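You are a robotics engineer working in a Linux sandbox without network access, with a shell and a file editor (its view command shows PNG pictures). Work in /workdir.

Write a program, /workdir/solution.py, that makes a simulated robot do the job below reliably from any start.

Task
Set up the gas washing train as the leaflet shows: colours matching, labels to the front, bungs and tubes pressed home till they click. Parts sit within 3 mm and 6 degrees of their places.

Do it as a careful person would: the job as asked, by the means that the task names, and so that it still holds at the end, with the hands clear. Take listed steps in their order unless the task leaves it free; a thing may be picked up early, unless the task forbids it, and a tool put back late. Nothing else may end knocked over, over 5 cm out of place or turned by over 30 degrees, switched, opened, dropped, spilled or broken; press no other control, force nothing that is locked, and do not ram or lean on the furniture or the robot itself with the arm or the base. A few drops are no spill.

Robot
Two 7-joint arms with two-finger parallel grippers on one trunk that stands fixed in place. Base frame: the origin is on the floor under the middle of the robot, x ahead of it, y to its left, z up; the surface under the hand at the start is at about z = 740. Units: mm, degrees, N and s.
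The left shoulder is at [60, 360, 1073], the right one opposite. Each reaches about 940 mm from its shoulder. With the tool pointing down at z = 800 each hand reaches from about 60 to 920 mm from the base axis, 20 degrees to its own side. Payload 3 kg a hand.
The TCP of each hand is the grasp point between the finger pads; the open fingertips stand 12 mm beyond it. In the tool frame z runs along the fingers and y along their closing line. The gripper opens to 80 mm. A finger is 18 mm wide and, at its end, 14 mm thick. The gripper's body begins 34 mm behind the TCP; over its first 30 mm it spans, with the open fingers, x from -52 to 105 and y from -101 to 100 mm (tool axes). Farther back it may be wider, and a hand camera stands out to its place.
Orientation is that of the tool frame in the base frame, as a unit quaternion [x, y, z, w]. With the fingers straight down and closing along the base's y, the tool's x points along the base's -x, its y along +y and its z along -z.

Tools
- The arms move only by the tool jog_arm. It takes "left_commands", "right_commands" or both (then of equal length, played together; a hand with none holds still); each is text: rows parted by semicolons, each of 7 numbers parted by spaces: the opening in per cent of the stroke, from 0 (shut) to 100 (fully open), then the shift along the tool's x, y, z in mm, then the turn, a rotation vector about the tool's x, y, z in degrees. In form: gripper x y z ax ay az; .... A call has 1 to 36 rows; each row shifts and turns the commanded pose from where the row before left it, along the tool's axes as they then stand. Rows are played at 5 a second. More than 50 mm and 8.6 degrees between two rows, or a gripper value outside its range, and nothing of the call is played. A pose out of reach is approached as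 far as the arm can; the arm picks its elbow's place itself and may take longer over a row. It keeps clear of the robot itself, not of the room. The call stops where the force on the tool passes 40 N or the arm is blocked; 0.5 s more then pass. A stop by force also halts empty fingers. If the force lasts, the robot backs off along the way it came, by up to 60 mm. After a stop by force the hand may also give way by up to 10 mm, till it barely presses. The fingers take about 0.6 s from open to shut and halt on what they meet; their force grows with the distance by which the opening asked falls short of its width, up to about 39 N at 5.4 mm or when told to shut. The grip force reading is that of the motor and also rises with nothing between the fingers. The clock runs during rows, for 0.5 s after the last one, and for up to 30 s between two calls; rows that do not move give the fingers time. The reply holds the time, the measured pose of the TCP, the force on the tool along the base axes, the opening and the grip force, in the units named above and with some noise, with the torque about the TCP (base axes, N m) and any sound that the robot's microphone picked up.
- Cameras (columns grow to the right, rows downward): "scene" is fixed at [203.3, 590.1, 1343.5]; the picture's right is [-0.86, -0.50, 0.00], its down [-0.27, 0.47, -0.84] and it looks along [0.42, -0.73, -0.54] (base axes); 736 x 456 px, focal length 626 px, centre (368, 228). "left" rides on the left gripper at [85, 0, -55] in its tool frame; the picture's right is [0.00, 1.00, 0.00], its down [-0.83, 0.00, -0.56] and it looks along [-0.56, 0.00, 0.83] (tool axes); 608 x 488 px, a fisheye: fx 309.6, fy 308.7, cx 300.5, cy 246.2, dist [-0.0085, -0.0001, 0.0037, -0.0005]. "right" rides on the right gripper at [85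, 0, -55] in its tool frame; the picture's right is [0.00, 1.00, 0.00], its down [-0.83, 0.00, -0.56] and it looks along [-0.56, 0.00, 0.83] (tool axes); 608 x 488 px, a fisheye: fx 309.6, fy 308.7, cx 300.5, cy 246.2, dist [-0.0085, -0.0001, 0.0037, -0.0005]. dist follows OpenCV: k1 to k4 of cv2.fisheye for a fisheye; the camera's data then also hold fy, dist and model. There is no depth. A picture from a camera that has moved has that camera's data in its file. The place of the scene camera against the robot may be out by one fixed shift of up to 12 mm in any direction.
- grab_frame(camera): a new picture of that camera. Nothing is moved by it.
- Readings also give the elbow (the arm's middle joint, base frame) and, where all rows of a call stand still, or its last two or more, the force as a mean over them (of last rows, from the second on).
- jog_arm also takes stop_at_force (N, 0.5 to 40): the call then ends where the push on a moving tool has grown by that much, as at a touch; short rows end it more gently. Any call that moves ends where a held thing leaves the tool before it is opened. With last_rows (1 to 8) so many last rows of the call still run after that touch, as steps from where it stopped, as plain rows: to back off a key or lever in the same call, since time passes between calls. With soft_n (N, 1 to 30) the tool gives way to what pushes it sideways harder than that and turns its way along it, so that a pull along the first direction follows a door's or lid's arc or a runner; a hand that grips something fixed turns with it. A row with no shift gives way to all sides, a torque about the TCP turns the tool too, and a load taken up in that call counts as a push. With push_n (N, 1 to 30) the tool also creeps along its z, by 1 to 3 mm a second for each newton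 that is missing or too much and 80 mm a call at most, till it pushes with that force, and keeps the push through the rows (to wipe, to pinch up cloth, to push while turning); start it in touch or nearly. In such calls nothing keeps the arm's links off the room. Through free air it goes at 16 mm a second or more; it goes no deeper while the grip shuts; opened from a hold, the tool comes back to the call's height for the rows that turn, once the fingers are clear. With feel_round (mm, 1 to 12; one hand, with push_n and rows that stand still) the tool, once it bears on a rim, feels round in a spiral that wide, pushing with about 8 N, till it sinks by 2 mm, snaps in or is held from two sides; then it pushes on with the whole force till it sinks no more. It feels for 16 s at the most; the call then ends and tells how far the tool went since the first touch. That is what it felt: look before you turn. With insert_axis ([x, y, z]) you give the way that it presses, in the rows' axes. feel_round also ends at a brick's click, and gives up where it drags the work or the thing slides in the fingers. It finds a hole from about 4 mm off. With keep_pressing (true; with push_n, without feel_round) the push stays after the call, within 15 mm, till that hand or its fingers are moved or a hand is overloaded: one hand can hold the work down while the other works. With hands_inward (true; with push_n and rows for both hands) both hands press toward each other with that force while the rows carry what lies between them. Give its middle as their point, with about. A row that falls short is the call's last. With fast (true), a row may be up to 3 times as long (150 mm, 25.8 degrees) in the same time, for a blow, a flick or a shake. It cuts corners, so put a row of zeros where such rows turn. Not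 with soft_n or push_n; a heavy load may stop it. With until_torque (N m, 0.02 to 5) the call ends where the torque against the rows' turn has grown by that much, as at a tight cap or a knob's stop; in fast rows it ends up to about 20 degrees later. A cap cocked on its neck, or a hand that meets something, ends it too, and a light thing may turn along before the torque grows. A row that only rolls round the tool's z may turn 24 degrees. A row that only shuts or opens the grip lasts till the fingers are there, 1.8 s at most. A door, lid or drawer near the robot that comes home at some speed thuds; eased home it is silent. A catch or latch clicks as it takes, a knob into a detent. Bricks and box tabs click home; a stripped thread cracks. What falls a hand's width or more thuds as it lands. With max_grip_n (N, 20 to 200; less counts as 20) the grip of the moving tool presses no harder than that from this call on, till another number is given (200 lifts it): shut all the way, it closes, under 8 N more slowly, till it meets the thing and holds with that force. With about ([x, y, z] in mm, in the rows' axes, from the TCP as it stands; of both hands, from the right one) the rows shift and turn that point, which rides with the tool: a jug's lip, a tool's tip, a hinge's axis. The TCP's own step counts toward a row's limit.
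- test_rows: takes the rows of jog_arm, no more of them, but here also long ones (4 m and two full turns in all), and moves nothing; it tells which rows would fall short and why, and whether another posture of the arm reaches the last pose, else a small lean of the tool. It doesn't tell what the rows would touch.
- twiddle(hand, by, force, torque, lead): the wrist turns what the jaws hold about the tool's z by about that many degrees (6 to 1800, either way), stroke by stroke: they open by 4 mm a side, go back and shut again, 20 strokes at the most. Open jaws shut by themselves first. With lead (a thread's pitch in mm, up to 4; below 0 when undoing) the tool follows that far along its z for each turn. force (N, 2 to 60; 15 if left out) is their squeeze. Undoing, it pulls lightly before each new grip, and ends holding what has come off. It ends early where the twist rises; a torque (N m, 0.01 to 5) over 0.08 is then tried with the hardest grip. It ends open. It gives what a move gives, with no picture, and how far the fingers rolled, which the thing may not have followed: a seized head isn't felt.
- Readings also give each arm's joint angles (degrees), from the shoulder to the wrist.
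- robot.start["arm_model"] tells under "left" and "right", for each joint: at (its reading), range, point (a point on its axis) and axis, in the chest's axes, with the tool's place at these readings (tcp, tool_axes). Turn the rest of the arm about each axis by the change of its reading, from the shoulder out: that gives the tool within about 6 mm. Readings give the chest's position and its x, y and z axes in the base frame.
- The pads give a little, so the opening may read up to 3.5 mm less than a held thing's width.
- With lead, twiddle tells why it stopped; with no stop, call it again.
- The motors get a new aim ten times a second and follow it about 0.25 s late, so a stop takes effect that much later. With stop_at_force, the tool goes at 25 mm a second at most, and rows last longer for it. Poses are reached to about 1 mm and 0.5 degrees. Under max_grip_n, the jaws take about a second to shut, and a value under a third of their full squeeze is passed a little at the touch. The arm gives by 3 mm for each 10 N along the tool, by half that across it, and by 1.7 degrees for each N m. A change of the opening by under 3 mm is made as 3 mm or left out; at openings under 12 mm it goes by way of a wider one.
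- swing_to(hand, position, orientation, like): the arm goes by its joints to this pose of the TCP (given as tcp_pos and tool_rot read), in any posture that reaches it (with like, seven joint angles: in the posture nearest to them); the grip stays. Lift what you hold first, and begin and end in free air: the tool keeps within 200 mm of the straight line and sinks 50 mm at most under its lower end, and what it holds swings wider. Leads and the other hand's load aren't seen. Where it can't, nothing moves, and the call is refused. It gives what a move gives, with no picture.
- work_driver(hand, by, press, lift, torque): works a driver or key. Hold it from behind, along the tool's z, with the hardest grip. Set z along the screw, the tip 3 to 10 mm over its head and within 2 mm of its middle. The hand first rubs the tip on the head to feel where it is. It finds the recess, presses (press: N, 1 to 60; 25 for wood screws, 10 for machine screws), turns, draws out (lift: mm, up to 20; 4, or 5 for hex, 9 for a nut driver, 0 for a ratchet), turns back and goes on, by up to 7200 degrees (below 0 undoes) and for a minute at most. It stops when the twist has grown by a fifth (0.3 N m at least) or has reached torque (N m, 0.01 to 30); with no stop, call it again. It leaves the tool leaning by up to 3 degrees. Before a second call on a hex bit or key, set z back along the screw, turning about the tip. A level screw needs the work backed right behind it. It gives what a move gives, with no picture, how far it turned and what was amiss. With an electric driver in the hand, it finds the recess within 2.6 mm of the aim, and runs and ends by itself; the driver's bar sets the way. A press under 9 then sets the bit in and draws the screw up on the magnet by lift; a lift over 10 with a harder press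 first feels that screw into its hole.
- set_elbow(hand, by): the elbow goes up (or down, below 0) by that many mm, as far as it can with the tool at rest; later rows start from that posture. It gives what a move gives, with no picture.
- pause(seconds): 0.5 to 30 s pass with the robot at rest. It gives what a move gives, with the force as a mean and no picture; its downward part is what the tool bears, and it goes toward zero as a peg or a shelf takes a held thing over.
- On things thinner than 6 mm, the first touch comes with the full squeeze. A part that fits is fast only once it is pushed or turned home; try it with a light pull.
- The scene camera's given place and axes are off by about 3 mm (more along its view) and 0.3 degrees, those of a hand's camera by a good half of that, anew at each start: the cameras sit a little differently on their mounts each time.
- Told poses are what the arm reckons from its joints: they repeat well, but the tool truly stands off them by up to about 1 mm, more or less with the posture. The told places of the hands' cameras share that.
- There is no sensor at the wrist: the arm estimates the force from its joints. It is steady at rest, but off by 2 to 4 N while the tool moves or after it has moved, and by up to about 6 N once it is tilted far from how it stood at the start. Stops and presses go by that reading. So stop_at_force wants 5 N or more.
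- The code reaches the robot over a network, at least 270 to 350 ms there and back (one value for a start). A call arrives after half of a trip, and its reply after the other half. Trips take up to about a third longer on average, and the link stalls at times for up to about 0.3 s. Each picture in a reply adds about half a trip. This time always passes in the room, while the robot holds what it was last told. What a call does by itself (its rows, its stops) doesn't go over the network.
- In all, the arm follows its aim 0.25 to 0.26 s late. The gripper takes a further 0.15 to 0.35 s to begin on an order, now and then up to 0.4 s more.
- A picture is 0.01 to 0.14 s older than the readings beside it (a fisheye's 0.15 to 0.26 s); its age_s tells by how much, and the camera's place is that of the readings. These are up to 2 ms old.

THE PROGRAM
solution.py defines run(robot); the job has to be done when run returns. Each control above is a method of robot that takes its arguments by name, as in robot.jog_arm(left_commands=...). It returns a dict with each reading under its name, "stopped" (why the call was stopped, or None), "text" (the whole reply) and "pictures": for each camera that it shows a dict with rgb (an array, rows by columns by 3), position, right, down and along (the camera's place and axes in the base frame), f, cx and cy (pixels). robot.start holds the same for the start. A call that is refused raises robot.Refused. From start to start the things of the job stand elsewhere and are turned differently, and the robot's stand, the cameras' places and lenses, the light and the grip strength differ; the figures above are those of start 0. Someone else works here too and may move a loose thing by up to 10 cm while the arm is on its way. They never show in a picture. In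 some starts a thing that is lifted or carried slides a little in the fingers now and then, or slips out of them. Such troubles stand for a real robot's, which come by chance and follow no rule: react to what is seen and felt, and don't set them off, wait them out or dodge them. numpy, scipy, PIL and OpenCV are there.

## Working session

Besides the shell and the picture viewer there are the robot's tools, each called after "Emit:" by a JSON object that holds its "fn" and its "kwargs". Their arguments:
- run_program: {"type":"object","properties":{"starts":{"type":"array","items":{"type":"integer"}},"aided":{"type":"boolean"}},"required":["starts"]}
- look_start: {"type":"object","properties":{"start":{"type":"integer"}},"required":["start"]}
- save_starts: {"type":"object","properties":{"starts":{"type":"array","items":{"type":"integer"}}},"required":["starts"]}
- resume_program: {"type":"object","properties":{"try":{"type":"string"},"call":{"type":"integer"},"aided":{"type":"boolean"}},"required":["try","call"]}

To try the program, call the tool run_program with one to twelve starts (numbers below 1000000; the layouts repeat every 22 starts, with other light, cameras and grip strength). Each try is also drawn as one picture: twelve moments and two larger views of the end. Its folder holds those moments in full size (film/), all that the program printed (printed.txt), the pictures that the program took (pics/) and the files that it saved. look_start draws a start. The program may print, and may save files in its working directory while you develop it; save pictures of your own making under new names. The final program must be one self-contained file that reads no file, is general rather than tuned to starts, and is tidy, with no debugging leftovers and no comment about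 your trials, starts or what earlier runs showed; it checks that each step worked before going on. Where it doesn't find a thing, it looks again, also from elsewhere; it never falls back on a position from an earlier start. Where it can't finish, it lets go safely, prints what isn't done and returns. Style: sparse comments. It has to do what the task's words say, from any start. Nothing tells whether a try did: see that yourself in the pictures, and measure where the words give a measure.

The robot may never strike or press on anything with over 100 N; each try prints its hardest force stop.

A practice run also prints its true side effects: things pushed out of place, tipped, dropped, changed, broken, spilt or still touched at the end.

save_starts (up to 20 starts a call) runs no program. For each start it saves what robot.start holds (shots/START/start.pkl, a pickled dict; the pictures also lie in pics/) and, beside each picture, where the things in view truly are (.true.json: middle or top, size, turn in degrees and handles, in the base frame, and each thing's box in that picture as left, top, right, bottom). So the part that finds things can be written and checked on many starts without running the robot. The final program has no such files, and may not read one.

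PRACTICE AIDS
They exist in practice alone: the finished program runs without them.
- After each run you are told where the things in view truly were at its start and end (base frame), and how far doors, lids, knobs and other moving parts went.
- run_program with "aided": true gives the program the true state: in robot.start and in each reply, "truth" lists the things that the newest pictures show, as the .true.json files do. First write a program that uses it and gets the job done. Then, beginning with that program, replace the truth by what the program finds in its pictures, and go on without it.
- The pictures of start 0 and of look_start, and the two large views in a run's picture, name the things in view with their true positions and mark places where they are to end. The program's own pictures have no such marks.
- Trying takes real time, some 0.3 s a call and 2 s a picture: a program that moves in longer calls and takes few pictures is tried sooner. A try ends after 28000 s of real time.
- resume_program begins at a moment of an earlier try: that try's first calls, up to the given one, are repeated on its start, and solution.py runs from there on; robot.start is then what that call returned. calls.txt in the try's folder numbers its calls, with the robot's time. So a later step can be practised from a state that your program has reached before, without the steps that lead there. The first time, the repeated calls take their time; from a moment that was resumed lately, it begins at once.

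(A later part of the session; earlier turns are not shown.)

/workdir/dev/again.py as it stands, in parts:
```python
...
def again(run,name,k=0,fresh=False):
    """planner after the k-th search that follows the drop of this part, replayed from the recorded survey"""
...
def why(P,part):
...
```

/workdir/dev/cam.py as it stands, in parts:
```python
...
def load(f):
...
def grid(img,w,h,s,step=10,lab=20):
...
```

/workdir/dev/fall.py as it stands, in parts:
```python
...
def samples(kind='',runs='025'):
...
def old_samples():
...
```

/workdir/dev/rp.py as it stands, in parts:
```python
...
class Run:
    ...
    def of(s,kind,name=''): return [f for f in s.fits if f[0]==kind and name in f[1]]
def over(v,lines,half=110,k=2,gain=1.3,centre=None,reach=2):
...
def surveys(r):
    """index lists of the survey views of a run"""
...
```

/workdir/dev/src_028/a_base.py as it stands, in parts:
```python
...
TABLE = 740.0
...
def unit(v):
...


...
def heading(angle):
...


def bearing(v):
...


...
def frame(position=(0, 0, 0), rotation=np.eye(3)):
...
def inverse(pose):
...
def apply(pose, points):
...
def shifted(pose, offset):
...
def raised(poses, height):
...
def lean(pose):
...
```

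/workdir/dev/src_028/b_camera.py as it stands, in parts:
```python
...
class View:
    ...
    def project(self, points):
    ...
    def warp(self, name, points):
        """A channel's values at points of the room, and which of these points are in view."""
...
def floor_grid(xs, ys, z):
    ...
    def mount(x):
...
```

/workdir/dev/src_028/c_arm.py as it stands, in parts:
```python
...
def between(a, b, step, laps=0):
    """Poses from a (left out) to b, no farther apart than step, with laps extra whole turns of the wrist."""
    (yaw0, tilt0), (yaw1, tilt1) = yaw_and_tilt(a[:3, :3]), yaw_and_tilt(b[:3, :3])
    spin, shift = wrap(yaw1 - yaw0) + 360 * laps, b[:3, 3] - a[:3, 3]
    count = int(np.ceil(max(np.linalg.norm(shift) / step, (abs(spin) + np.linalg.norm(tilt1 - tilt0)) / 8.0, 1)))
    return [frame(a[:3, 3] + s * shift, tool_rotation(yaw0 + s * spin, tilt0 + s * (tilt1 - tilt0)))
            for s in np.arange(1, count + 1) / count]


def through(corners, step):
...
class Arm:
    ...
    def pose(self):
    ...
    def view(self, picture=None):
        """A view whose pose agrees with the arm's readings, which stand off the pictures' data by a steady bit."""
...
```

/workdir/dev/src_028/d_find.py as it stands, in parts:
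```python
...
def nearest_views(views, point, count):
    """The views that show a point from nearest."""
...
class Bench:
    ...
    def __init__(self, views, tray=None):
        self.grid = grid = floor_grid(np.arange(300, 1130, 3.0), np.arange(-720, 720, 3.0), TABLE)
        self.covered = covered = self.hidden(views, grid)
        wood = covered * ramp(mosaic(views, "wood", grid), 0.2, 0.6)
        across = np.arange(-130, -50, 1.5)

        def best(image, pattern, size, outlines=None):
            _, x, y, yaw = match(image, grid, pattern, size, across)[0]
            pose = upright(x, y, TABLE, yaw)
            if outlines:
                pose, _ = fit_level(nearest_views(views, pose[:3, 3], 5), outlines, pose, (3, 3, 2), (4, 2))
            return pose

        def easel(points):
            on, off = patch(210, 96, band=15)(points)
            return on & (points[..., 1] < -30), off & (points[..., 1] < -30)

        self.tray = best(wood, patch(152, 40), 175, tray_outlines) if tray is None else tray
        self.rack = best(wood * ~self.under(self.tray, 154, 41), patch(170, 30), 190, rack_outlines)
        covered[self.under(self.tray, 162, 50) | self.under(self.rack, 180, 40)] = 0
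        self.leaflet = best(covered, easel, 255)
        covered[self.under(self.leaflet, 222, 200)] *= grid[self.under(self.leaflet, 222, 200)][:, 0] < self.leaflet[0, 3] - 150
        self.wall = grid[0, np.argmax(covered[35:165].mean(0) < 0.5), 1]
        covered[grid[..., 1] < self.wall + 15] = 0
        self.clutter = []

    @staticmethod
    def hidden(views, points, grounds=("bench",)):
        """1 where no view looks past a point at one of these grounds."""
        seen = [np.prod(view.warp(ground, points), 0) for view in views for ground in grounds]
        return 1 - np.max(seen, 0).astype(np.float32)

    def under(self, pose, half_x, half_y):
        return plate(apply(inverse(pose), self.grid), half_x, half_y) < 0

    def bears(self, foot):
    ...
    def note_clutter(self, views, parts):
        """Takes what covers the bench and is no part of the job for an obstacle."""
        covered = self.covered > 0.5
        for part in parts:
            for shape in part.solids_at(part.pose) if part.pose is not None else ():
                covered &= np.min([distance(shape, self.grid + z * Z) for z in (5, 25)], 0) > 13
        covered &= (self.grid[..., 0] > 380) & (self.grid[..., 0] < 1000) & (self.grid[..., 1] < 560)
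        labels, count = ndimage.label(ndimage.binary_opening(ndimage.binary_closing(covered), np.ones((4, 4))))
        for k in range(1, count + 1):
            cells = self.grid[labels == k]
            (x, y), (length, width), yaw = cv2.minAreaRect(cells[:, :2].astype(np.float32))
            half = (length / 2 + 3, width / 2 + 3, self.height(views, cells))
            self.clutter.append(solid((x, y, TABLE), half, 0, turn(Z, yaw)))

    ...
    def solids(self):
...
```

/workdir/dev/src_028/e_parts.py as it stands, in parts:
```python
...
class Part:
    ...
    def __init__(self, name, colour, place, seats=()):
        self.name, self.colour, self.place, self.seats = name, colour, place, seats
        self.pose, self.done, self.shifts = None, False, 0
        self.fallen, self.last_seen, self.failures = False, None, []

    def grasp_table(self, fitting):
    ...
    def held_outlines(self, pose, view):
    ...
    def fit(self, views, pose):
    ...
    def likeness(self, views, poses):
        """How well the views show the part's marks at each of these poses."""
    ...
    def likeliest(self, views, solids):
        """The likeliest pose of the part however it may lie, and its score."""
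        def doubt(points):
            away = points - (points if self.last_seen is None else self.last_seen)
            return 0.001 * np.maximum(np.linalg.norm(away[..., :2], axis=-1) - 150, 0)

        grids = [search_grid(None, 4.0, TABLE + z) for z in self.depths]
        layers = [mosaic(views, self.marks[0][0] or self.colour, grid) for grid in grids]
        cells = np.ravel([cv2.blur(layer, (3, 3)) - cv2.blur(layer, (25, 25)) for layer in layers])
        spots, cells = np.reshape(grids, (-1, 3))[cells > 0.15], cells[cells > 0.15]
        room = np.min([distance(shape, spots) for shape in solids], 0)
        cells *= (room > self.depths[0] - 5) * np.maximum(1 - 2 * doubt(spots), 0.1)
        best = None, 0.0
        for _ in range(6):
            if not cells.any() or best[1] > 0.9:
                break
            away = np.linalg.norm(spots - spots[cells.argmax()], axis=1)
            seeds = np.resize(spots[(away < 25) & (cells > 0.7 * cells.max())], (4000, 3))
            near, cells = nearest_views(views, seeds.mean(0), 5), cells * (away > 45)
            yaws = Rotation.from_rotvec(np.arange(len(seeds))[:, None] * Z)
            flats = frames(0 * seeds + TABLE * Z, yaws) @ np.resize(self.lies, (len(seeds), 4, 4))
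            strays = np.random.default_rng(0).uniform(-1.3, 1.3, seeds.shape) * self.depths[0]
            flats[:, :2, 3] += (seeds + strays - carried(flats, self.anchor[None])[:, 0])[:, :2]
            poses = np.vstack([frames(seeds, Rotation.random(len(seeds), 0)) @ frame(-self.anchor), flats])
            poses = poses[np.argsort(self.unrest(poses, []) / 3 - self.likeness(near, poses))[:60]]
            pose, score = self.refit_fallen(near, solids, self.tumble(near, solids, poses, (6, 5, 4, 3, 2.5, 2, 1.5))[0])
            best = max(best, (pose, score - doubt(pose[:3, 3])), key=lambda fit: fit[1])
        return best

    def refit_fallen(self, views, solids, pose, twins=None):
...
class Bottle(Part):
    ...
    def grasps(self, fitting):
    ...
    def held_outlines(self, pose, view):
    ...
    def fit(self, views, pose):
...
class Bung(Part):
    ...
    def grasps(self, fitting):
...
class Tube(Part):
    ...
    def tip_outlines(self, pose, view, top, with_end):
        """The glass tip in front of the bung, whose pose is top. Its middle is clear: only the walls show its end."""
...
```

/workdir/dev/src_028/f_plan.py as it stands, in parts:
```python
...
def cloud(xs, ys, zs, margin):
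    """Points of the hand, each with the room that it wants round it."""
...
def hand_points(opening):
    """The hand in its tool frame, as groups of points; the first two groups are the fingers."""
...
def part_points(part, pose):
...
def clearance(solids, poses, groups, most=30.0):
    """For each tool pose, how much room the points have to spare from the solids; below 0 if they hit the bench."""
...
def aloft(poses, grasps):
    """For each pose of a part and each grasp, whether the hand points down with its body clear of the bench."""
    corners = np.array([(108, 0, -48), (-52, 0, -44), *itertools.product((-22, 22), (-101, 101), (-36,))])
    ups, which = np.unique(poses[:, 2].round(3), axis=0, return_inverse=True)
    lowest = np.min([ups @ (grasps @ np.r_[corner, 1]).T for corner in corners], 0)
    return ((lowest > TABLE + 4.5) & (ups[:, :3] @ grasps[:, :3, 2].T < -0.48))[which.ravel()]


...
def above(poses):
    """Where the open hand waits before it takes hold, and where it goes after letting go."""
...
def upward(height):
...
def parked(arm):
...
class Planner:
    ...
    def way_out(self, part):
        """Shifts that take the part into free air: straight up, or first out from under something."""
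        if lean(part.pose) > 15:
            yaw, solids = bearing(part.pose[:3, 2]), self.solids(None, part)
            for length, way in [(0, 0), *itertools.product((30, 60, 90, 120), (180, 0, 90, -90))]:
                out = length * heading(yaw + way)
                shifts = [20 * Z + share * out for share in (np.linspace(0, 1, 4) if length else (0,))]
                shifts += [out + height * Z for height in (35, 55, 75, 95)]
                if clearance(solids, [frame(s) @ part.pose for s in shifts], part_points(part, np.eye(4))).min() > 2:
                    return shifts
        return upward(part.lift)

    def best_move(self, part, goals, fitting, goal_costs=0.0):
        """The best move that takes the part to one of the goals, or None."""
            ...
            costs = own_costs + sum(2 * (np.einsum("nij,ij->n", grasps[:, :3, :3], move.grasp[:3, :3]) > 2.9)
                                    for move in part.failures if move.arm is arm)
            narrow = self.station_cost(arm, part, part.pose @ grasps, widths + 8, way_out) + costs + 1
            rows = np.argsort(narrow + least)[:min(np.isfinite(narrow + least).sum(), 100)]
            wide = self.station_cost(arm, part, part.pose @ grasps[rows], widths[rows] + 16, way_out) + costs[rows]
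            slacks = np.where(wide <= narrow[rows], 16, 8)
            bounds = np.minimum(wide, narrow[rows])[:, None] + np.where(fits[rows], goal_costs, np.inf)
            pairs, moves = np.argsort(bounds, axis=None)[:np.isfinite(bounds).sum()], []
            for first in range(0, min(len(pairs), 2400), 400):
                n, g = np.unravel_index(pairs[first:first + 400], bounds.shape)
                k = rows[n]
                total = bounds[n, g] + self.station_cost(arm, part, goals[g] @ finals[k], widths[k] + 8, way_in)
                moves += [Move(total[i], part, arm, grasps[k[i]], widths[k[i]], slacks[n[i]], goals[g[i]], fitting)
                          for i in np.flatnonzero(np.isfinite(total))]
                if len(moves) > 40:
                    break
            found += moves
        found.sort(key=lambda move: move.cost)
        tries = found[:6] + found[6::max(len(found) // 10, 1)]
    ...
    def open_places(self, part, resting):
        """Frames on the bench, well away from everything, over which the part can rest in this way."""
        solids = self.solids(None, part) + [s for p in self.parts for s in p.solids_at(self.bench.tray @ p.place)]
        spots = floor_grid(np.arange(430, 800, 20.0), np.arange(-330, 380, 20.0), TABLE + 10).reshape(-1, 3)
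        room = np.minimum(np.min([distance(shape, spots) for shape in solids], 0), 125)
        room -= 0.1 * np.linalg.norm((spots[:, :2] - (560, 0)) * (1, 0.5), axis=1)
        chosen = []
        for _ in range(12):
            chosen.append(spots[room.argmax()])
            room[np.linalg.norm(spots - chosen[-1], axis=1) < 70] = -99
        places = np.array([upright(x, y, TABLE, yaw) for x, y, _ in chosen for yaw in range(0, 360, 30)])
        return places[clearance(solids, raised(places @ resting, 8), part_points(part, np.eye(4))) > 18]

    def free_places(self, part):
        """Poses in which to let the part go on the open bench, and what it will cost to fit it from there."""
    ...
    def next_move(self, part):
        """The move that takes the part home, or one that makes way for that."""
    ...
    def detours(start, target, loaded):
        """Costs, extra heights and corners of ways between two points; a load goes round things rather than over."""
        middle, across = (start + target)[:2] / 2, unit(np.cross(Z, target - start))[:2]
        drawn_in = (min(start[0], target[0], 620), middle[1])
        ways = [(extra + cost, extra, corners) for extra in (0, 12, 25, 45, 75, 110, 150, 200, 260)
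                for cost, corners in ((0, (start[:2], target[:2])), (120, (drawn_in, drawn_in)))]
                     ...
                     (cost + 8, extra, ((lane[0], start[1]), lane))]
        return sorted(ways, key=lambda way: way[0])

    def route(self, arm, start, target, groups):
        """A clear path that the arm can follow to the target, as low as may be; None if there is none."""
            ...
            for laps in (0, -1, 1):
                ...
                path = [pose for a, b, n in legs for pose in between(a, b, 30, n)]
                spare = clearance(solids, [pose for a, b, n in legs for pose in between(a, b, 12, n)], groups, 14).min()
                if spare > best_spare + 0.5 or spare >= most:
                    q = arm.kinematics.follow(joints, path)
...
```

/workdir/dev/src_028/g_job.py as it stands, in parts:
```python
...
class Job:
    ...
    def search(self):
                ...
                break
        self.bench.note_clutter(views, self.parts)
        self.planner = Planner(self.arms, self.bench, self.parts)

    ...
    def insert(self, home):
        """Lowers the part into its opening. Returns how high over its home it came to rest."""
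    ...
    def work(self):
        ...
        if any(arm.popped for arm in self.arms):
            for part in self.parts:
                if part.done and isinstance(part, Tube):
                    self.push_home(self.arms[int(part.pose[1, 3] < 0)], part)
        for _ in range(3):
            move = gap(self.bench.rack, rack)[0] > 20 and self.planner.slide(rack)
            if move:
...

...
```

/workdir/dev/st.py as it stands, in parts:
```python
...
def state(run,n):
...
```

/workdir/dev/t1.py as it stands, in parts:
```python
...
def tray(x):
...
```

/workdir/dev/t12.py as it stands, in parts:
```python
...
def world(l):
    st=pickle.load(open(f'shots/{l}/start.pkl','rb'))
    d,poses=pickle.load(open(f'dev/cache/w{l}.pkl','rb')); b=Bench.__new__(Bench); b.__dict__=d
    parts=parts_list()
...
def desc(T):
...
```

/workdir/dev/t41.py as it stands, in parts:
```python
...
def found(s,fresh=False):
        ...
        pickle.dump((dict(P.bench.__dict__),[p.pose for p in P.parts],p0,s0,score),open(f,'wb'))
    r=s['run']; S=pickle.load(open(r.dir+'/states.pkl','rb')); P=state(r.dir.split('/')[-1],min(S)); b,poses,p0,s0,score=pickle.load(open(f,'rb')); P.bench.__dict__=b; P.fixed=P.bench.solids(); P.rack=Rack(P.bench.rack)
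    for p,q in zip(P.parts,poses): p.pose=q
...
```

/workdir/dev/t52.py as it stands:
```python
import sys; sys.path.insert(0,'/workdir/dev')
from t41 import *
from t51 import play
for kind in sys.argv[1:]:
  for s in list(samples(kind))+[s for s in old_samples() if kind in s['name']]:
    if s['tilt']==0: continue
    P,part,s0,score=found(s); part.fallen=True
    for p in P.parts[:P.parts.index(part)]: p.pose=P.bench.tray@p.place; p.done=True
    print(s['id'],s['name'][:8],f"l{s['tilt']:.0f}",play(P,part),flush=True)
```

```bash
cd /workdir; cat dev/rp.py; cat dev/again.py
```

```text
import sys,pickle,glob; sys.path.insert(0,'/workdir/dev')
from sv import *
class Run:
    def __init__(s,name):
        s.dir=glob.glob(f'/workdir/runs/{name}*')[0]; s.V,s.fits=pickle.load(open(s.dir+'/rec.pkl','rb')); s.pics=sorted((f for f in glob.glob(s.dir+'/pics/*.png') if '/000_' not in f),key=lambda f:int(f.split('/')[-1].split('_')[0])); s.parts={p.name:p for p in parts_list()}
    def view(s,i,tool=False):
        d=s.V[i]; pic=dict(d['pic']); pic['rgb']=cv2.imread(s.pics[pic['k']])[:,:,::-1]
        v=View(pic,d['pose'],d['opening'],d['balance'],d['hand'],d['mount']); v.n=pic['n']; v.mount=d['mount']; v.truth=d['truth']
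        return v.moved(d['mount']) if tool else v
    def of(s,kind,name=''): return [f for f in s.fits if f[0]==kind and name in f[1]]
def over(v,lines,half=110,k=2,gain=1.3,centre=None,reach=2):
    pts=np.concatenate([l[2][0] for l in lines]); px=v.project(pts)
    c=(px.min(0)+px.max(0))/2 if centre is None else np.array(centre)
    im=cv2.warpAffine(bgr(v.rgb*(0.6+0.4*v.free[...,None]),gain),np.array([[k,0,half*k-k*c[0]],[0,k,half*k-k*c[1]]],float),(int(2*half*k),)*2,flags=cv2.INTER_CUBIC)
    for name,floor,o in lines:
        at,nrm,good,seen=find_edges(v,name,o,reach,floor); p0=v.project(o[0]); ok=good&(np.abs(((p0-at)*nrm).sum(1))<0.9)
        for p,g,sn in zip(p0,ok,seen): cv2.circle(im,tuple(((p-c+half)*k*16).astype(int)),16,(0,255,0) if g else (255,0,255) if sn else (90,90,90),-1,cv2.LINE_AA,4)
    return im
def surveys(r):
    """index lists of the survey views of a run"""
    z=[abs((d['pose']@inverse(d['mount']))[2,3]-990)<3 and lean(d['pose']@inverse(d['mount']))>178 and d['opening']>78 for d in r.V]
    out=[];i=0
    while i+14<=len(z):
        if all(z[i:i+14]): out.append(list(range(i,i+14))); i+=14
        else: i+=1
    return out
def crop(v,p,half=60,k=2.5,gain=1.3):
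    c=v.project([p])[0]
    return cv2.warpAffine(bgr(v.rgb,gain),np.array([[k,0,half*k-k*c[0]],[0,k,half*k-k*c[1]]],float),(int(2*half*k),)*2,flags=cv2.INTER_CUBIC)
import sys,os,time; sys.path.insert(0,'/workdir/dev')
from rp import *
from st import state
from t12 import desc
def again(run,name,k=0,fresh=False):
    """planner after the k-th search that follows the drop of this part, replayed from the recorded survey"""
    d=glob.glob(f'/workdir/runs/{run}*')[0]; f=f"/workdir/dev/cache/a{run}{name.replace(' ','')}{k}.pkl"
    L=open(d+'/log.txt').read().split('\n'); i=[i for i,l in enumerate(L) if l.split(' ',1)[-1].startswith('DROP '+name)][0]; n=int(L[i].split()[0][1:])
    S=pickle.load(open(d+'/states.pkl','rb')); r=Run(run); sv=[s for s in surveys(r) if r.V[s[0]]['pic']['n']>n][k]
    P=state(run,max(m for m in S if m<=r.V[sv[0]]['pic']['n'])); part=[p for p in P.parts if p.name==name][0]
    if fresh or not os.path.exists(f):
        j=Job.__new__(Job); j.arms,j.parts,j.bench=P.arms,P.parts,P.bench; j.survey=lambda inward:[r.view(i) for i in sv]
        part.last_seen=np.array([float(x) for x in L[i].split('[')[1].split()[:3]]); j.search()
        pickle.dump(({a:b for a,b in j.bench.__dict__.items() if a not in('grid','covered')},[(p.pose,p.fallen) for p in P.parts]),open(f,'wb'))
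    P.bench.__dict__,ps=pickle.load(open(f,'rb')); P.fixed=P.bench.solids(); P.rack=Rack(P.bench.rack)
    for p,(q,fl) in zip(P.parts,ps): p.pose,p.fallen=q,fl
    P.run,P.sv=r,sv
    return P,part
def clr(so,tools,w,groups=slice(None)):
    o=np.zeros(len(tools))
    for x in set(w): o[w==x]=clearance(so,tools[w==x],hand_points(x+8)[groups])
    return o
def why(P,part):
    g,w,c=part.grasp_table(False); rows=np.flatnonzero(aloft(part.pose[None],g)[0]); tools=part.pose@g[rows]; w=w[rows]; so=P.solids(None,part)
    f=clr(so,tools,w,slice(0,2)); tools,w=tools[f>0],w[f>0]; b=clr(so,tools,w,slice(2,None)); o=f'aloft {len(rows)} fingers {len(tools)}'
    top=np.argsort(-b)[:1500]
    for arm in P.arms:
        ok=np.isfinite(P.arm_cost(arm,tools[top],so)); o+=f' {arm.name} '+(f'{b[top][ok].max():.1f} {desc(tools[top][ok][0])} n{(b[top][ok]>-4.5).sum()}' if ok.any() else 'none')
    return o
CASES=[('027_start84','drying tube'),('027_start91','blue bottle'),('027_start93','blue link tube'),('027_start105','thistle funnel')]
if __name__=='__main__':
    ims=[]
    for run,name in CASES:
        P,part=again(run,name); print(run,name,part.pose[:3,3].round(),f'b{bearing(part.pose[:,2]):.0f} l{lean(part.pose):.0f}','tray',P.bench.tray[:2,3].round(),'rack',P.bench.rack[:2,3].round(),'leaf',P.bench.leaflet[:2,3].round(),why(P,part),flush=True)
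        c=apply(part.pose,part.anchor); ims.append(crop(nearest_views([P.run.view(i) for i in P.sv],c,1)[0],c,150,1.2))
    sheet=np.vstack([np.hstack(ims[:2]),np.hstack(ims[2:])]); cv2.imwrite('/workdir/view/m.png',sheet)
```

```bash
cd /workdir; export OMP_NUM_THREADS=1 OPENBLAS_NUM_THREADS=1; pkill -f t52.py; cat dev/st.py; cat > dev/t53.py <<'E'
import sys; sys.path.insert(0,'/workdir/dev')
from again import *
P=state('028_start117',423); f=P.parts[8]; arm=P.arms[1]
mv=P.next_move(f); print(mv.cost, mv.arm.name)
tool=raised(f.pose@mv.grasp,30); grasp=mv.grasp; f.pose=None
groups=hand_points(29)+part_points(f,inverse(grasp)); so=P.solids(arm)
tgt=raised(mv.goal@grasp,f.hover); tgt=shifted(tgt,38*unit(tgt[:3,1]*(1,1,0)))
print(clearance(so,[tool,tgt],groups))
path=P.route(arm,tool,tgt,groups); print(len(path),[p[:3,3].round().tolist() for p in path[3::4]][:3])
fine=[q for a,b in zip([tool]+path,path[:5]) for q in between(a,b,3)]
print(clearance(so,fine,groups).round(0))
E
python3 dev/t53.py
```

```text
import sys,pickle,glob; sys.path.insert(0,'/workdir/dev')
from sv import *
np.set_printoptions(precision=1,suppress=True,linewidth=150)
def state(run,n):
    S=pickle.loads(pickle.load(open(glob.glob(f'/workdir/runs/{run}*')[0]+'/states.pkl','rb'))[n])
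    b=Bench.__new__(Bench); b.__dict__=S['bench']; parts=parts_list()
    for p,s in zip(parts,S['parts']): p.pose,p.done,p.shifts,p.fallen,p.last_seen=(s+(False,None))[:5]
    arms=[]
    for d in S['arms']:
        a=Arm.__new__(Arm); a.__dict__=dict(d,readings=S['readings']); k=Kinematics.__new__(Kinematics); k.__dict__=a.kinematics; a.kinematics=k; arms.append(a)
    return Planner(arms,b,parts)
1.5044350643426352 right
[-4.3 13. ]
35 [[729.0, -260.0, 815.0], [708.0, -218.0, 842.0], [687.0, -176.0, 870.0]]
[-6. -8. -8. -4. -3.  0.  4.  6.  8. 11. 14. 16. 18. 20. 23. 24. 26. 28. 30. 30. 30. 30. 30. 30. 30.]
```

```bash
cd /workdir; export OMP_NUM_THREADS=1 OPENBLAS_NUM_THREADS=1; cat > dev/t54.py <<'E'
import sys; sys.path.insert(0,'/workdir/dev')
from again import *
ims=[]
for run in ('028_start112','028_start117'):
    r=Run(run); vs=[r.view(i) for i in range(14)]; P=state(run,36)
    g=floor_grid(np.arange(150,1150,3.),np.arange(-750,750,3.),TABLE)
    tot=0;wt=0
    for v in vs:
        c,s=v.warp('rgb',g); w=s*(300/np.maximum(np.linalg.norm(g-v.eye,axis=-1),200))**6; tot=tot+c*w[...,None]; wt=wt+w
    im=bgr(tot/(wt[...,None]+1e-6),1.3)[::-1,::-1].copy()
    for x in (300,400,500): y=int((1150-x)/3); cv2.line(im,(0,y),(30,y),(0,0,255)); cv2.putText(im,str(x),(32,y+4),0,0.4,(0,0,255))
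    ims.append(im); print(P.bench.tray[:2,3])
cv2.imwrite('view/m.png',np.hstack(ims))
# background likeness of the adopted fallen poses
for d in sorted(glob.glob('runs/027_*')+glob.glob('runs/028_*')):
    run=d.split('/')[-1]; S=pickle.load(open(d+'/states.pkl','rb')); r=None; seen=set()
    for n in S:
        for p in state(run,n).parts:
            if p.fallen and p.pose is not None and (p.name,tuple((p.pose[:2,3]//25).tolist())) not in seen:
                seen.add((p.name,tuple((p.pose[:2,3]//25).tolist())))
                r=r or Run(run); sv=[s for s in surveys(r) if r.V[s[-1]]['pic']['n']<=n]
                a=apply(p.pose,p.anchor); L=[p.likeness(nearest_views([r.view(i) for i in s],a,5),p.pose[None])[0] for s in (sv[0],sv[-1])]
                print(run[-3:],p.name[:8],a.round().astype(int).tolist(),'%.2f %.2f'%tuple(L),end='; ',flush=True)
E
python3 dev/t54.py
```

```text
[686.1  59.5]
[584.6  10. ]
105 drying t [487, 370, 749] 0.06 0.06; t85 yellow b [559, -254, 753] -0.03 1.07; t85 yellow b [607, 208, 758] 0.00 1.09; t85 blue lin [629, 188, 746] -0.00 1.15; t85 blue lin [585, 0, 874] 0.00 0.26; t86 thistle  [750, -29, 754] 0.82 1.01; t86 drying t [626, -151, 754] 0.04 1.05; t86 drying t [634, -42, 901] 0.05 -0.03; t87 yellow b [466, -96, 758] 0.00 1.12; t87 yellow l [701, 290, 746] -0.00 1.24; t87 yellow l [470, -10, 746] 0.00 0.00; t87 yellow l [637, -22, 880] 0.21 0.81; t87 drying t [901, 108, 765] 0.71 0.71; t88 blue lin [702, 210, 746] -0.00 1.11; t88 blue lin [470, -30, 746] -0.00 0.00; t88 blue lin [635, 0, 874] 0.01 0.28; t89 yellow l [724, 180, 746] 0.00 1.08; t89 yellow l [610, 290, 746] 0.01 -0.00; t89 yellow l [634, -40, 874] -0.01 0.23; t90 blue lin [721, 298, 746] 0.01 1.07; t90 blue lin [685, 100, 874] 0.05 0.27; t91 blue bot [739, 153, 787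] -0.02 0.71; t92 yellow b [469, -175, 758] 0.00 1.08; t93 yellow b [524, 33, 765] -0.02 1.13; t93 blue lin [756, 274, 746] 0.01 1.12; t94 yellow l [627, 266, 746] 0.00 1.21; t94 yellow l [651, 276, 746] -0.00 1.20; 117 drying t [881, 40, 764] 0.71 0.71; 
```

View /workdir/view/m.png

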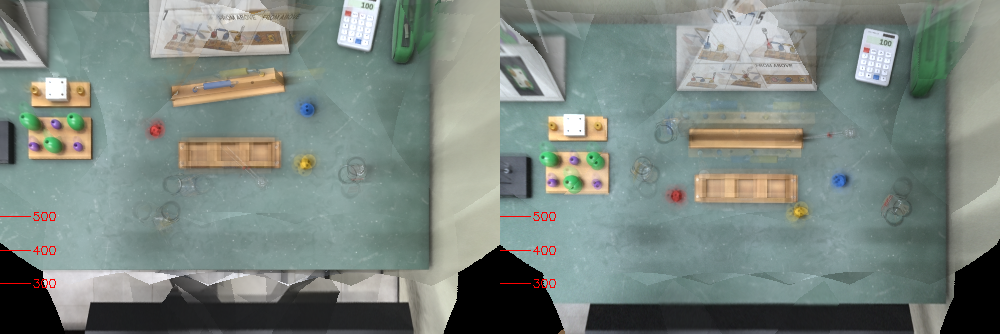

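```bash
cd /workdir; python3 - <<'E'
import re
def sub(f,a,b):
    s=open(f).read(); assert s.count(a)==1,(f,a,s.count(a)); open(f,'w').write(s.replace(a,b))
sub('src/c_arm.py','''    count = int(np.ceil(max(np.linalg.norm(shift) / step, (abs(spin) + np.linalg.norm(tilt1 - tilt0)) / 8.0, 1)))
''','''    swing = abs(spin) + np.linalg.norm(tilt1 - tilt0)
    count = int(np.ceil(max(np.linalg.norm(shift) / step, swing / min(step / 1.5, 8), 1)))
''')
sub('src/f_plan.py','''        if lean(part.pose) > 15:
            yaw, solids = bearing(part.pose[:3, 2]), self.solids(None, part)
            for length, way in [(0, 0), *itertools.product((30, 60, 90, 120), (180, 0, 90, -90))]:
                out = length * heading(yaw + way)
                shifts = [20 * Z + share * out for share in (np.linspace(0, 1, 4) if length else (0,))]
                shifts += [out + height * Z for height in (35, 55, 75, 95)]
                if clearance(solids, [frame(s) @ part.pose for s in shifts], part_points(part, np.eye(4))).min() > 2:
                    return shifts
        return upward(part.lift)
''','''        if lean(part.pose) < 15:
            return upward(part.lift)
        yaw, solids, ways = bearing(part.pose[:3, 2]), self.solids(None, part), []
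        for length, way in [(0, 0), *itertools.product((30, 60, 90, 120), (180, 0, 90, -90))]:
            out = length * heading(yaw + way)
            shifts = [20 * Z + share * out for share in (np.linspace(0, 1, 4) if length else (0,))]
            shifts += [out + height * Z for height in (35, 55, 75, 95)]
            path = through([frame(shift) for shift in shifts], 6, np.eye(3)) @ part.pose
            spare = clearance(solids, path, part_points(part, np.eye(4)), 2)
            ways.append((spare.min() + spare.mean() - length / 500, shifts))
        return max(ways, key=lambda way: way[0])[1]
'''.replace("through([frame(shift) for shift in shifts], 6, np.eye(3)) @ part.pose","[shifted(part.pose, a + share * (b - a)) for a, b in zip(shifts, shifts[1:]) for share in (0, 1 / 3, 2 / 3)]"))
sub('src/f_plan.py','''                spare = clearance(solids, [pose for a, b, n in legs for pose in between(a, b, 12, n)], groups, 14).min()
''','''                for step in (12, 4)[:1 + (most < 9)]:
                    spare = clearance(solids, [pose for a, b, n in legs for pose in between(a, b, step, n)], groups, 14).min()
                    if spare < min(best_spare + 0.5, most):
                        break
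''')
sub('src/f_plan.py','''    @staticmethod
    def detours(start, target, loaded):''','''    def detours(self, start, target, loaded):''')
sub('src/f_plan.py','''        return sorted(ways, key=lambda way: way[0])
''','''        inside = min(start[0], target[0], self.bench.front + 110)
        return sorted((way for way in ways if min(x for x, _ in way[2]) >= inside), key=lambda way: way[0])
''')
sub('src/f_plan.py','''floor_grid(np.arange(430, 800, 20.0), np.arange(-330, 380, 20.0), TABLE + 10).reshape(-1, 3)''','''floor_grid(np.arange(self.bench.front + 130, 800, 20), np.arange(-330, 380, 20), TABLE + 10).reshape(-1, 3)''')
sub('src/d_find.py','''        covered[grid[..., 1] < self.wall + 15] = 0
''','''        self.front = grid[np.argmax(covered[:, 140:340].mean(1) < 0.5), 0, 0]
        covered[(grid[..., 1] < self.wall + 15) | (grid[..., 0] < self.front + 40)] = 0
''')
sub('src/d_find.py','''(self.grid[..., 0] > 380) & (self.grid[..., 0] < 1000)''','''(self.grid[..., 0] < 1000)''')
sub('src/e_parts.py','''        self.fallen, self.last_seen, self.failures = False, None, []
''','''        self.fallen, self.last_seen, self.first_seen, self.failures = False, None, None, []
''')
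sub('src/e_parts.py','''            best = max(best, (pose, score - doubt(pose[:3, 3])), key=lambda fit: fit[1])
        return best
''','''            best = max(best, (pose, score - doubt(pose[:3, 3]) - self.backdrop(pose)), key=lambda fit: fit[1])
        return best

    def backdrop(self, pose):
        """How much of the part's likeness at a pose was there already while the part was elsewhere."""
        if self.first_seen is None:
            return 0
        (start, views), point = self.first_seen, apply(pose, self.anchor)
        elsewhere = np.linalg.norm(point - apply(start, self.anchor)) > 25
        return elsewhere * max(self.likeness(nearest_views(views, point, 5), pose[None])[0] - 0.15, 0)
''')
sub('src/g_job.py','''        self.bench.note_clutter(views, self.parts)
''','''        for part in self.parts:
            if part.pose is not None and part.first_seen is None:
                part.first_seen = part.pose, views
        self.bench.note_clutter(views, self.parts)
''')
sub('dev/st.py',"b.__dict__=S['bench'];","b.__dict__=S['bench']; b.__dict__.setdefault('front',max(300,b.tray[0,3]-345));")
sub('dev/t12.py',"b.__dict__=d","b.__dict__=d; d.setdefault('front',max(300,b.tray[0,3]-345))")
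sub('dev/t41.py',"P.bench.__dict__=b;","P.bench.__dict__=b; b.setdefault('front',max(300,b['tray'][0,3]-345));")
sub('dev/again.py',"P.fixed=P.bench.solids(); P.rack","P.bench.__dict__.setdefault('front',max(300,P.bench.tray[0,3]-345)); P.fixed=P.bench.solids(); P.rack")
E
grep -n "covered" src/d_find.py; cat dev/t9.py; export OMP_NUM_THREADS=1 OPENBLAS_NUM_THREADS=1; python3 dev/t53.py
```

```text
75:        self.covered = covered = self.hidden(views, grid)
76:        wood = covered * ramp(mosaic(views, "wood", grid), 0.2, 0.6)
92:        covered[self.under(self.tray, 162, 50) | self.under(self.rack, 180, 40)] = 0
93:        self.leaflet = best(covered, easel, 255)
94:        covered[self.under(self.leaflet, 222, 200)] *= grid[self.under(self.leaflet, 222, 200)][:, 0] < self.leaflet[0, 3] - 150
95:        self.wall = grid[0, np.argmax(covered[35:165].mean(0) < 0.5), 1]
96:        self.front = grid[np.argmax(covered[:, 140:340].mean(1) < 0.5), 0, 0]
97:        covered[(grid[..., 1] < self.wall + 15) | (grid[..., 0] < self.front + 40)] = 0
117:        covered = self.covered > 0.5
120:                covered &= np.min([distance(shape, self.grid + z * Z) for z in (5, 25)], 0) > 13
121:        covered &= (self.grid[..., 0] < 1000) & (self.grid[..., 1] < 560)
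122:        labels, count = ndimage.label(ndimage.binary_opening(ndimage.binary_closing(covered), np.ones((4, 4))))
import sys,time,pickle; sys.path.insert(0,'dev')
from sv import *
NAMES={'red bottle':'generator bottle','blue bottle':'wash bottle','yellow bottle':'trap bottle'}
def true_pose(n,T):
    t=T[NAMES.get(n,n)]; c=np.array(t['centre'],float)
    if 'bottle' in n: return upright(*(c-42*Z),t['yaw'])
    if 'bung' in n: return upright(*(c+13*Z),t['yaw'])
    if 'link' in n: return upright(*(c+51*Z),t['yaw'])
    if 'drying' in n: return upright(*(c-22*Z),t['yaw'])
if __name__=='__main__':
  E={}
  for l in map(int,sys.argv[1:]):
    vs,T=views(l); t0=time.time(); b=Bench(vs); line=f'{l:2d}'; parts=parts_list()
    for p in parts:
        p.pose=pose=p.find(vs,b)
        if pose is None: line+=f' | {p.name} NONE {getattr(p,"dbg","")}'; continue
        if 'funnel' in p.name:
            t=T[p.name]; pass
        else:
            tp=true_pose(p.name,T); e=np.r_[(pose-tp)[:2,3],wrap(bearing(pose[:,0])-bearing(tp[:,0]))]
            E.setdefault(type(p).__name__,[]).append(e)
            pass
            if np.abs(e[:2]).max()>2.5 or abs(e[2])>5: line+=f" | {p.name} {e.round(1)}"
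    b.note_clutter(vs,parts)
    line+=' clutter '+' '.join(f'{c[1][2]:.0f}' for c in b.clutter)
    pickle.dump((b.__dict__,[p.pose for p in parts]),open(f'dev/cache/w{l}.pkl','wb'))
    print(line,f't{time.time()-t0:.0f}',flush=True)
  for k,e in E.items(): print(k,'med',np.median(e,0).round(2),'mad',(1.48*np.median(np.abs(e-np.median(e,0)),0)).round(2))
1.6907240901697542 right
[-4.3 13. ]
38 [[744.0, -292.0, 867.0], [724.0, -250.0, 886.0], [703.0, -207.0, 905.0]]
[-4. -4. -4. -4. -4. -4. -4. -4. -4. -4. -4. -4. -4. -4. -4. -4. -4. -4. -4. -2.  1.  4.  7.  9. 12. 15. 18. 19. 19. 20. 21. 21. 23. 24. 26. 28. 30.]
```

```bash
cd /workdir; export OMP_NUM_THREADS=1 OPENBLAS_NUM_THREADS=1; sed -i "s|line+=' clutter '+' '.join(f'{c\[1\]\[2\]:.0f}' for c in b.clutter)|line+=f' front {b.front:.0f}/{b.tray[0,3]-345:.0f} clutter {len(b.clutter)} minx {min(c[0][0,3] for c in b.clutter):.0f}'|" dev/t9.py; (python3 dev/t9.py $(seq 0 10) > /tmp/a.txt 2>&1 &  python3 dev/t9.py $(seq 11 21) > /tmp/b.txt 2>&1; wait); cat /tmp/a.txt /tmp/b.txt | grep -v med | tr '\n' ';'
```

```text
 0 front 300/290 clutter 5 minx 684 t15; 1 front 300/289 clutter 5 minx 684 t10; 2 front 339/340 clutter 3 minx 736 t9; 3 front 300/290 clutter 5 minx 684 t9; 4 front 300/241 clutter 5 minx 634 t9; 5 front 339/340 clutter 3 minx 735 t9; 6 front 300/290 clutter 4 minx 684 t9; 7 front 300/240 clutter 5 minx 633 t9; 8 front 300/240 clutter 5 minx 633 t9; 9 | blue link tube [-0.6 -2.6 -1.6] front 336/340 clutter 3 minx 736 t9;10 front 300/240 clutter 4 minx 633 t9;11 front 300/241 clutter 4 minx 631 t14;12 front 300/240 clutter 4 minx 633 t12;13 front 300/240 clutter 5 minx 634 t10;14 front 300/240 clutter 5 minx 632 t9;15 front 300/240 clutter 6 minx 631 t9;16 front 300/290 clutter 4 minx 682 t9;17 front 300/291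 clutter 4 minx 686 t9;18 | drying tube [-0.3  3.7  0.2] front 300/240 clutter 5 minx 632 t9;19 front 300/240 clutter 5 minx 632 t9;20 | yellow bottle [-1.9  0.6  5. ] front 300/290 clutter 4 minx 681 t10;21 | yellow bottle [ 0.9 -1.  11. ] front 300/290 clutter 4 minx 684 t13;
```

```bash
cd /workdir; export OMP_NUM_THREADS=1 OPENBLAS_NUM_THREADS=1; python3 dev/t12.py $(seq 0 21) > /tmp/t12.txt 2>&1 &
cat > dev/t55.py <<'E'
import sys; sys.path.insert(0,'/workdir/dev')
from t41 import *
from again import why
s=[s for s in list(samples('link'))+[s for s in old_samples() if 'link' in s['name']] if str(s['id'])==sys.argv[1] and s['tilt']>100][0]
P,part,s0,score=found(s); part.fallen=True
for p in P.parts[:P.parts.index(part)]: p.pose=P.bench.tray@p.place; p.done=True
print(part.pose.round(2), 'tray',P.bench.tray[:2,3],'rack',P.bench.rack[:2,3]); print(why(P,part)); print('out',P.way_out(part)[-1])
places,costs=P.free_places(part); print(len(places),np.unique(costs.round()))
hw=P.has_way
def has_way(m,a,b):
    arm=m.arm; tool=m.part.pose@m.grasp; r=hw(m,a,b); print('way',m.arm.name,round(m.cost),m.width,desc(tool),desc(m.goal@m.grasp),P.route(arm,parked(arm),above(tool),hand_points(m.width+m.slack)) is not None,r); return r
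P.has_way=has_way
sc=P.station_cost
def station(arm,part,tools,*a):
    r=sc(arm,part,tools,*a); print(arm.name[0],len(r),np.isfinite(r).sum(),end='; '); return r
P.station_cost=station
print(P.best_move(part,places,False,costs) is not None)
E
timeout 500 python3 dev/t55.py 69
```

```text
[[ -0.2   0.8  -0.6 727.9]
 [  1.    0.1  -0.1 214.3]
 [ -0.   -0.7  -0.8 745.8]
 [  0.    0.    0.    1. ]] tray [635.1  59.1] rack [810.3 133.1]
aloft 17576 fingers 9184 left 27.4 -177/21 n722 right none
out [ 0.  0. 95.]
236 [ 1.  2.  3.  4.  5.  6.  7.  8.  9. 13. 14. 15. 16. 17. 18. 19. 20. 21.]
l 13486 1454; l 100 100; l 400 0; l 400 0; l 400 0; l 400 0; l 400 0; l 400 0; r 13486 0; r 0 0; False
```

```bash
cd /workdir; export OMP_NUM_THREADS=1 OPENBLAS_NUM_THREADS=1; python3 - <<'E'
def sub(f,a,b):
    s=open(f).read(); assert s.count(a)==1,(f,a,s.count(a)); open(f,'w').write(s.replace(a,b))
sub('src/f_plan.py','''            for first in range(0, min(len(pairs), 2400), 400):
                n, g = np.unravel_index(pairs[first:first + 400], bounds.shape)
''','''            for first, stride in ((0, 1), (400, 1), (800, 3), (2000, 7), (4800, 19), (12400, 53)):
                n, g = np.unravel_index(pairs[first::stride][:400], bounds.shape)
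''')
sub('src/f_plan.py','''    corners = np.array([(108, 0, -48), (-52, 0, -44), *itertools.product((-22, 22), (-101, 101), (-36,))])
    ups, which = np.unique(poses[:, 2].round(3), axis=0, return_inverse=True)
    lowest = np.min([ups @ (grasps @ np.r_[corner, 1]).T for corner in corners], 0)
    return ((lowest > TABLE + 4.5) & (ups[:, :3] @ grasps[:, :3, 2].T < -0.48))[which.ravel()]
''','''    corners = np.vstack([cloud((108, -52), (0,), (-46,), 4.5), cloud((-22, 22), (-101, 101), (-36,), 4.5),
                         cloud((-9, 9), (-20, 20), (12,), -0.2)])
    ups, which = np.unique(poses[:, 2].round(3), axis=0, return_inverse=True)
    lowest = np.min([ups @ (grasps @ np.r_[corner, 1]).T - margin for *corner, margin in corners], 0)
    return ((lowest > TABLE) & (ups[:, :3] @ grasps[:, :3, 2].T < -0.48))[which.ravel()]
''')
sub('src/f_plan.py','''the hand points down with its body clear of the bench."""''','''the hand points down and is clear of the bench."""''')
E
timeout 500 python3 dev/t55.py 69 | tail -3; cat /tmp/t12.txt
```

```text
way left 17 10.0 10/14 -20/14 True False
way left 17 6.0 -177/11 -177/11 True True
True
 0 | L0.2 L3.2 L3.2 L1.7 R1.5 R3.7 R1.2 R0.0 <Fun L3 -132/14 s30 w35>470,230> L0.6[-30/42>-165/43] L1.0 t67
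```

```bash
cd /workdir; ./lg 028_start120 363 430 120 | grep -E "^#|stop=7" | grep -v "^#[0-9]* lower" | awk 'NR<=26'; cat dev/t48.py
```

```text
#363 === MOVE drying tube left fit 0.00 tool [796.8 113.3 885.0 y-98.4 l180.0] to [585.3 -91.3 903.0 y-119.9 l180.0] cpu
#369 refit drying tube 2 [798.0 113.2 826.0 y-98.4 l0.0] 0.62 0.79 
#373 refit drying tube 3 [797.6 113.8 826.0 y-98.4 l0.0] 0.46 0.83 
#383 held drying tube 2 [-0.2,0.0,-0.0,-0.2,-3.4,-0.0] tip [-5.6,0.4,-0.2] 0.60
#383 home drying tube [584.7 -90.7 844.0 y-89.9 l0.0] vs tray [0.4,0.7]
#386 held drying tube 1 [-0.0,0.0,-0.0,0.0,0.1,-0.0] tip [0.1,-0.1,-0.0] 0.53
#386 held drying tube 1 [-0.0,0.0,-0.0,0.0,0.1,-0.0] tip [0.2,-0.0,-0.0] 0.46
#386 home drying tube [584.8 -90.5 844.0 y-89.9 l0.0] vs tray [0.5,0.8]
388 jog l stop=7 p[584.4,-91.2,933.3] w17.4 F[1.3,-1.7,0.0] STOP9 force
#396 held drying tube 2 [-0.0,0.0,-0.0,-0.1,-0.0,-0.0] tip [-0.1,0.1,-0.0] 0.71
#396 home drying tube [585.0 -91.0 844.0 y-89.9 l0.0] vs tray [0.7,0.4]
#398 held drying tube 1 [0.2,0.0,-0.0,0.1,3.7,-0.0] tip [5.8,-0.1,0.2] 0.63
#398 held drying tube 1 [-0.0,0.0,-0.0,-0.0,0.6,-0.0] tip [0.9,0.0,-0.1] 0.63
#398 home drying tube [585.0 -91.0 844.0 y-89.9 l0.0] vs tray [0.7,0.3]
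#400 held drying tube 1 [-0.3,-0.0,-0.1,-0.1,-4.2,0.0] tip [-6.7,0.1,-0.2] 0.70
#400 held drying tube 1 [0.0,-0.0,-0.0,-0.0,-0.1,0.0] tip [-0.1,0.0,-0.0] 0.67
#400 home drying tube [585.2 -90.3 844.0 y-89.9 l0.0] vs tray [0.9,1.0]
#402 held drying tube 1 [-0.1,-0.0,-0.0,0.1,0.2,0.0] tip [0.2,-0.2,-0.0] 0.58
#402 held drying tube 1 [0.2,-0.0,0.0,0.0,-0.4,0.0] tip [-0.4,-0.0,0.0] 0.48
#402 home drying tube [585.1 -90.3 844.0 y-89.9 l0.0] vs tray [0.8,1.0]
404 jog l stop=7 p[586.5,-88.5,933.1] w17.4 F[-0.2,-0.9,1.9] STOP9 force
#412 held drying tube 2 [-0.0,-0.0,-0.0,0.0,0.2,0.0] tip [0.2,-0.1,0.0] 0.60
#412 home drying tube [585.2 -91.2 844.0 y-89.9 l0.0] vs tray [0.9,0.1]
#414 held drying tube 1 [0.2,0.0,0.0,0.0,4.2,-0.0] tip [6.7,-0.0,0.2] 0.56
#414 held drying tube 1 [-0.0,-0.0,-0.0,-0.0,0.1,0.0] tip [0.1,-0.0,-0.0] 0.59
#414 home drying tube [585.4 -90.6 844.0 y-89.9 l0.0] vs tray [1.1,0.7]
import sys; sys.path.insert(0,'/workdir/dev')
from rp import *
ims=[]
for run,k in (('026_start83',2),('027_start105',2),('027_start86',2),('027_start91',2)):
    r=Run(run); f=r.of('held','drying')[k]; p=r.parts['drying tube']; v=r.view(f[2][0]); vt=r.view(f[2][0],True); pose=inverse(f[4][0])
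    top=v.mount@inverse(v.pose)@f[5][0][1]
    L=p.held_outlines(pose,vt)+p.tip_outlines(pose,vt,top,True)
    ims.append(over(vt,L,half=60,k=3.2))
cv2.imwrite('/workdir/view/m.png',np.vstack([np.hstack(ims[:2]),np.hstack(ims[2:])]))
```

```bash
cd /workdir; export OMP_NUM_THREADS=1 OPENBLAS_NUM_THREADS=1; cat > dev/t56.py <<'E'
import sys; sys.path.insert(0,'/workdir/dev')
from rp import *
ims=[]; r=Run(sys.argv[1]); F=r.of('held','drying')
for k in map(int,sys.argv[2:]):
    f=F[k]; p=r.parts['drying tube']; v=r.view(f[2][0]); vt=r.view(f[2][0],True); pose=inverse(f[4][0])
    top=v.mount@inverse(v.pose)@f[5][0][1]
    L=p.held_outlines(pose,vt)+p.tip_outlines(pose,vt,top,True)
    ims.append(over(vt,L,half=45,k=4,centre=vt.project([apply(inverse(F[0][3]),(0,0,-12))])[0]))
    print(k,len(f[2]),apply(pose,p.tip).round(1),round(f[4][1],2))
cv2.imwrite('/workdir/view/m.png',np.vstack([np.hstack(ims[:3]),np.hstack(ims[3:])]))
E
python3 dev/t56.py 028_start120 0 2 3 5 7 12
```

```text
0 2 [-6.   0.4 88.9] 0.6
2 1 [-5.8  0.3 88.8] 0.46
3 2 [-5.9  0.4 88.8] 0.71
5 1 [ 0.9  0.3 89. ] 0.63
7 1 [-6.   0.5 88.7] 0.67
12 1 [ 0.8  0.2 88.8] 0.59
```

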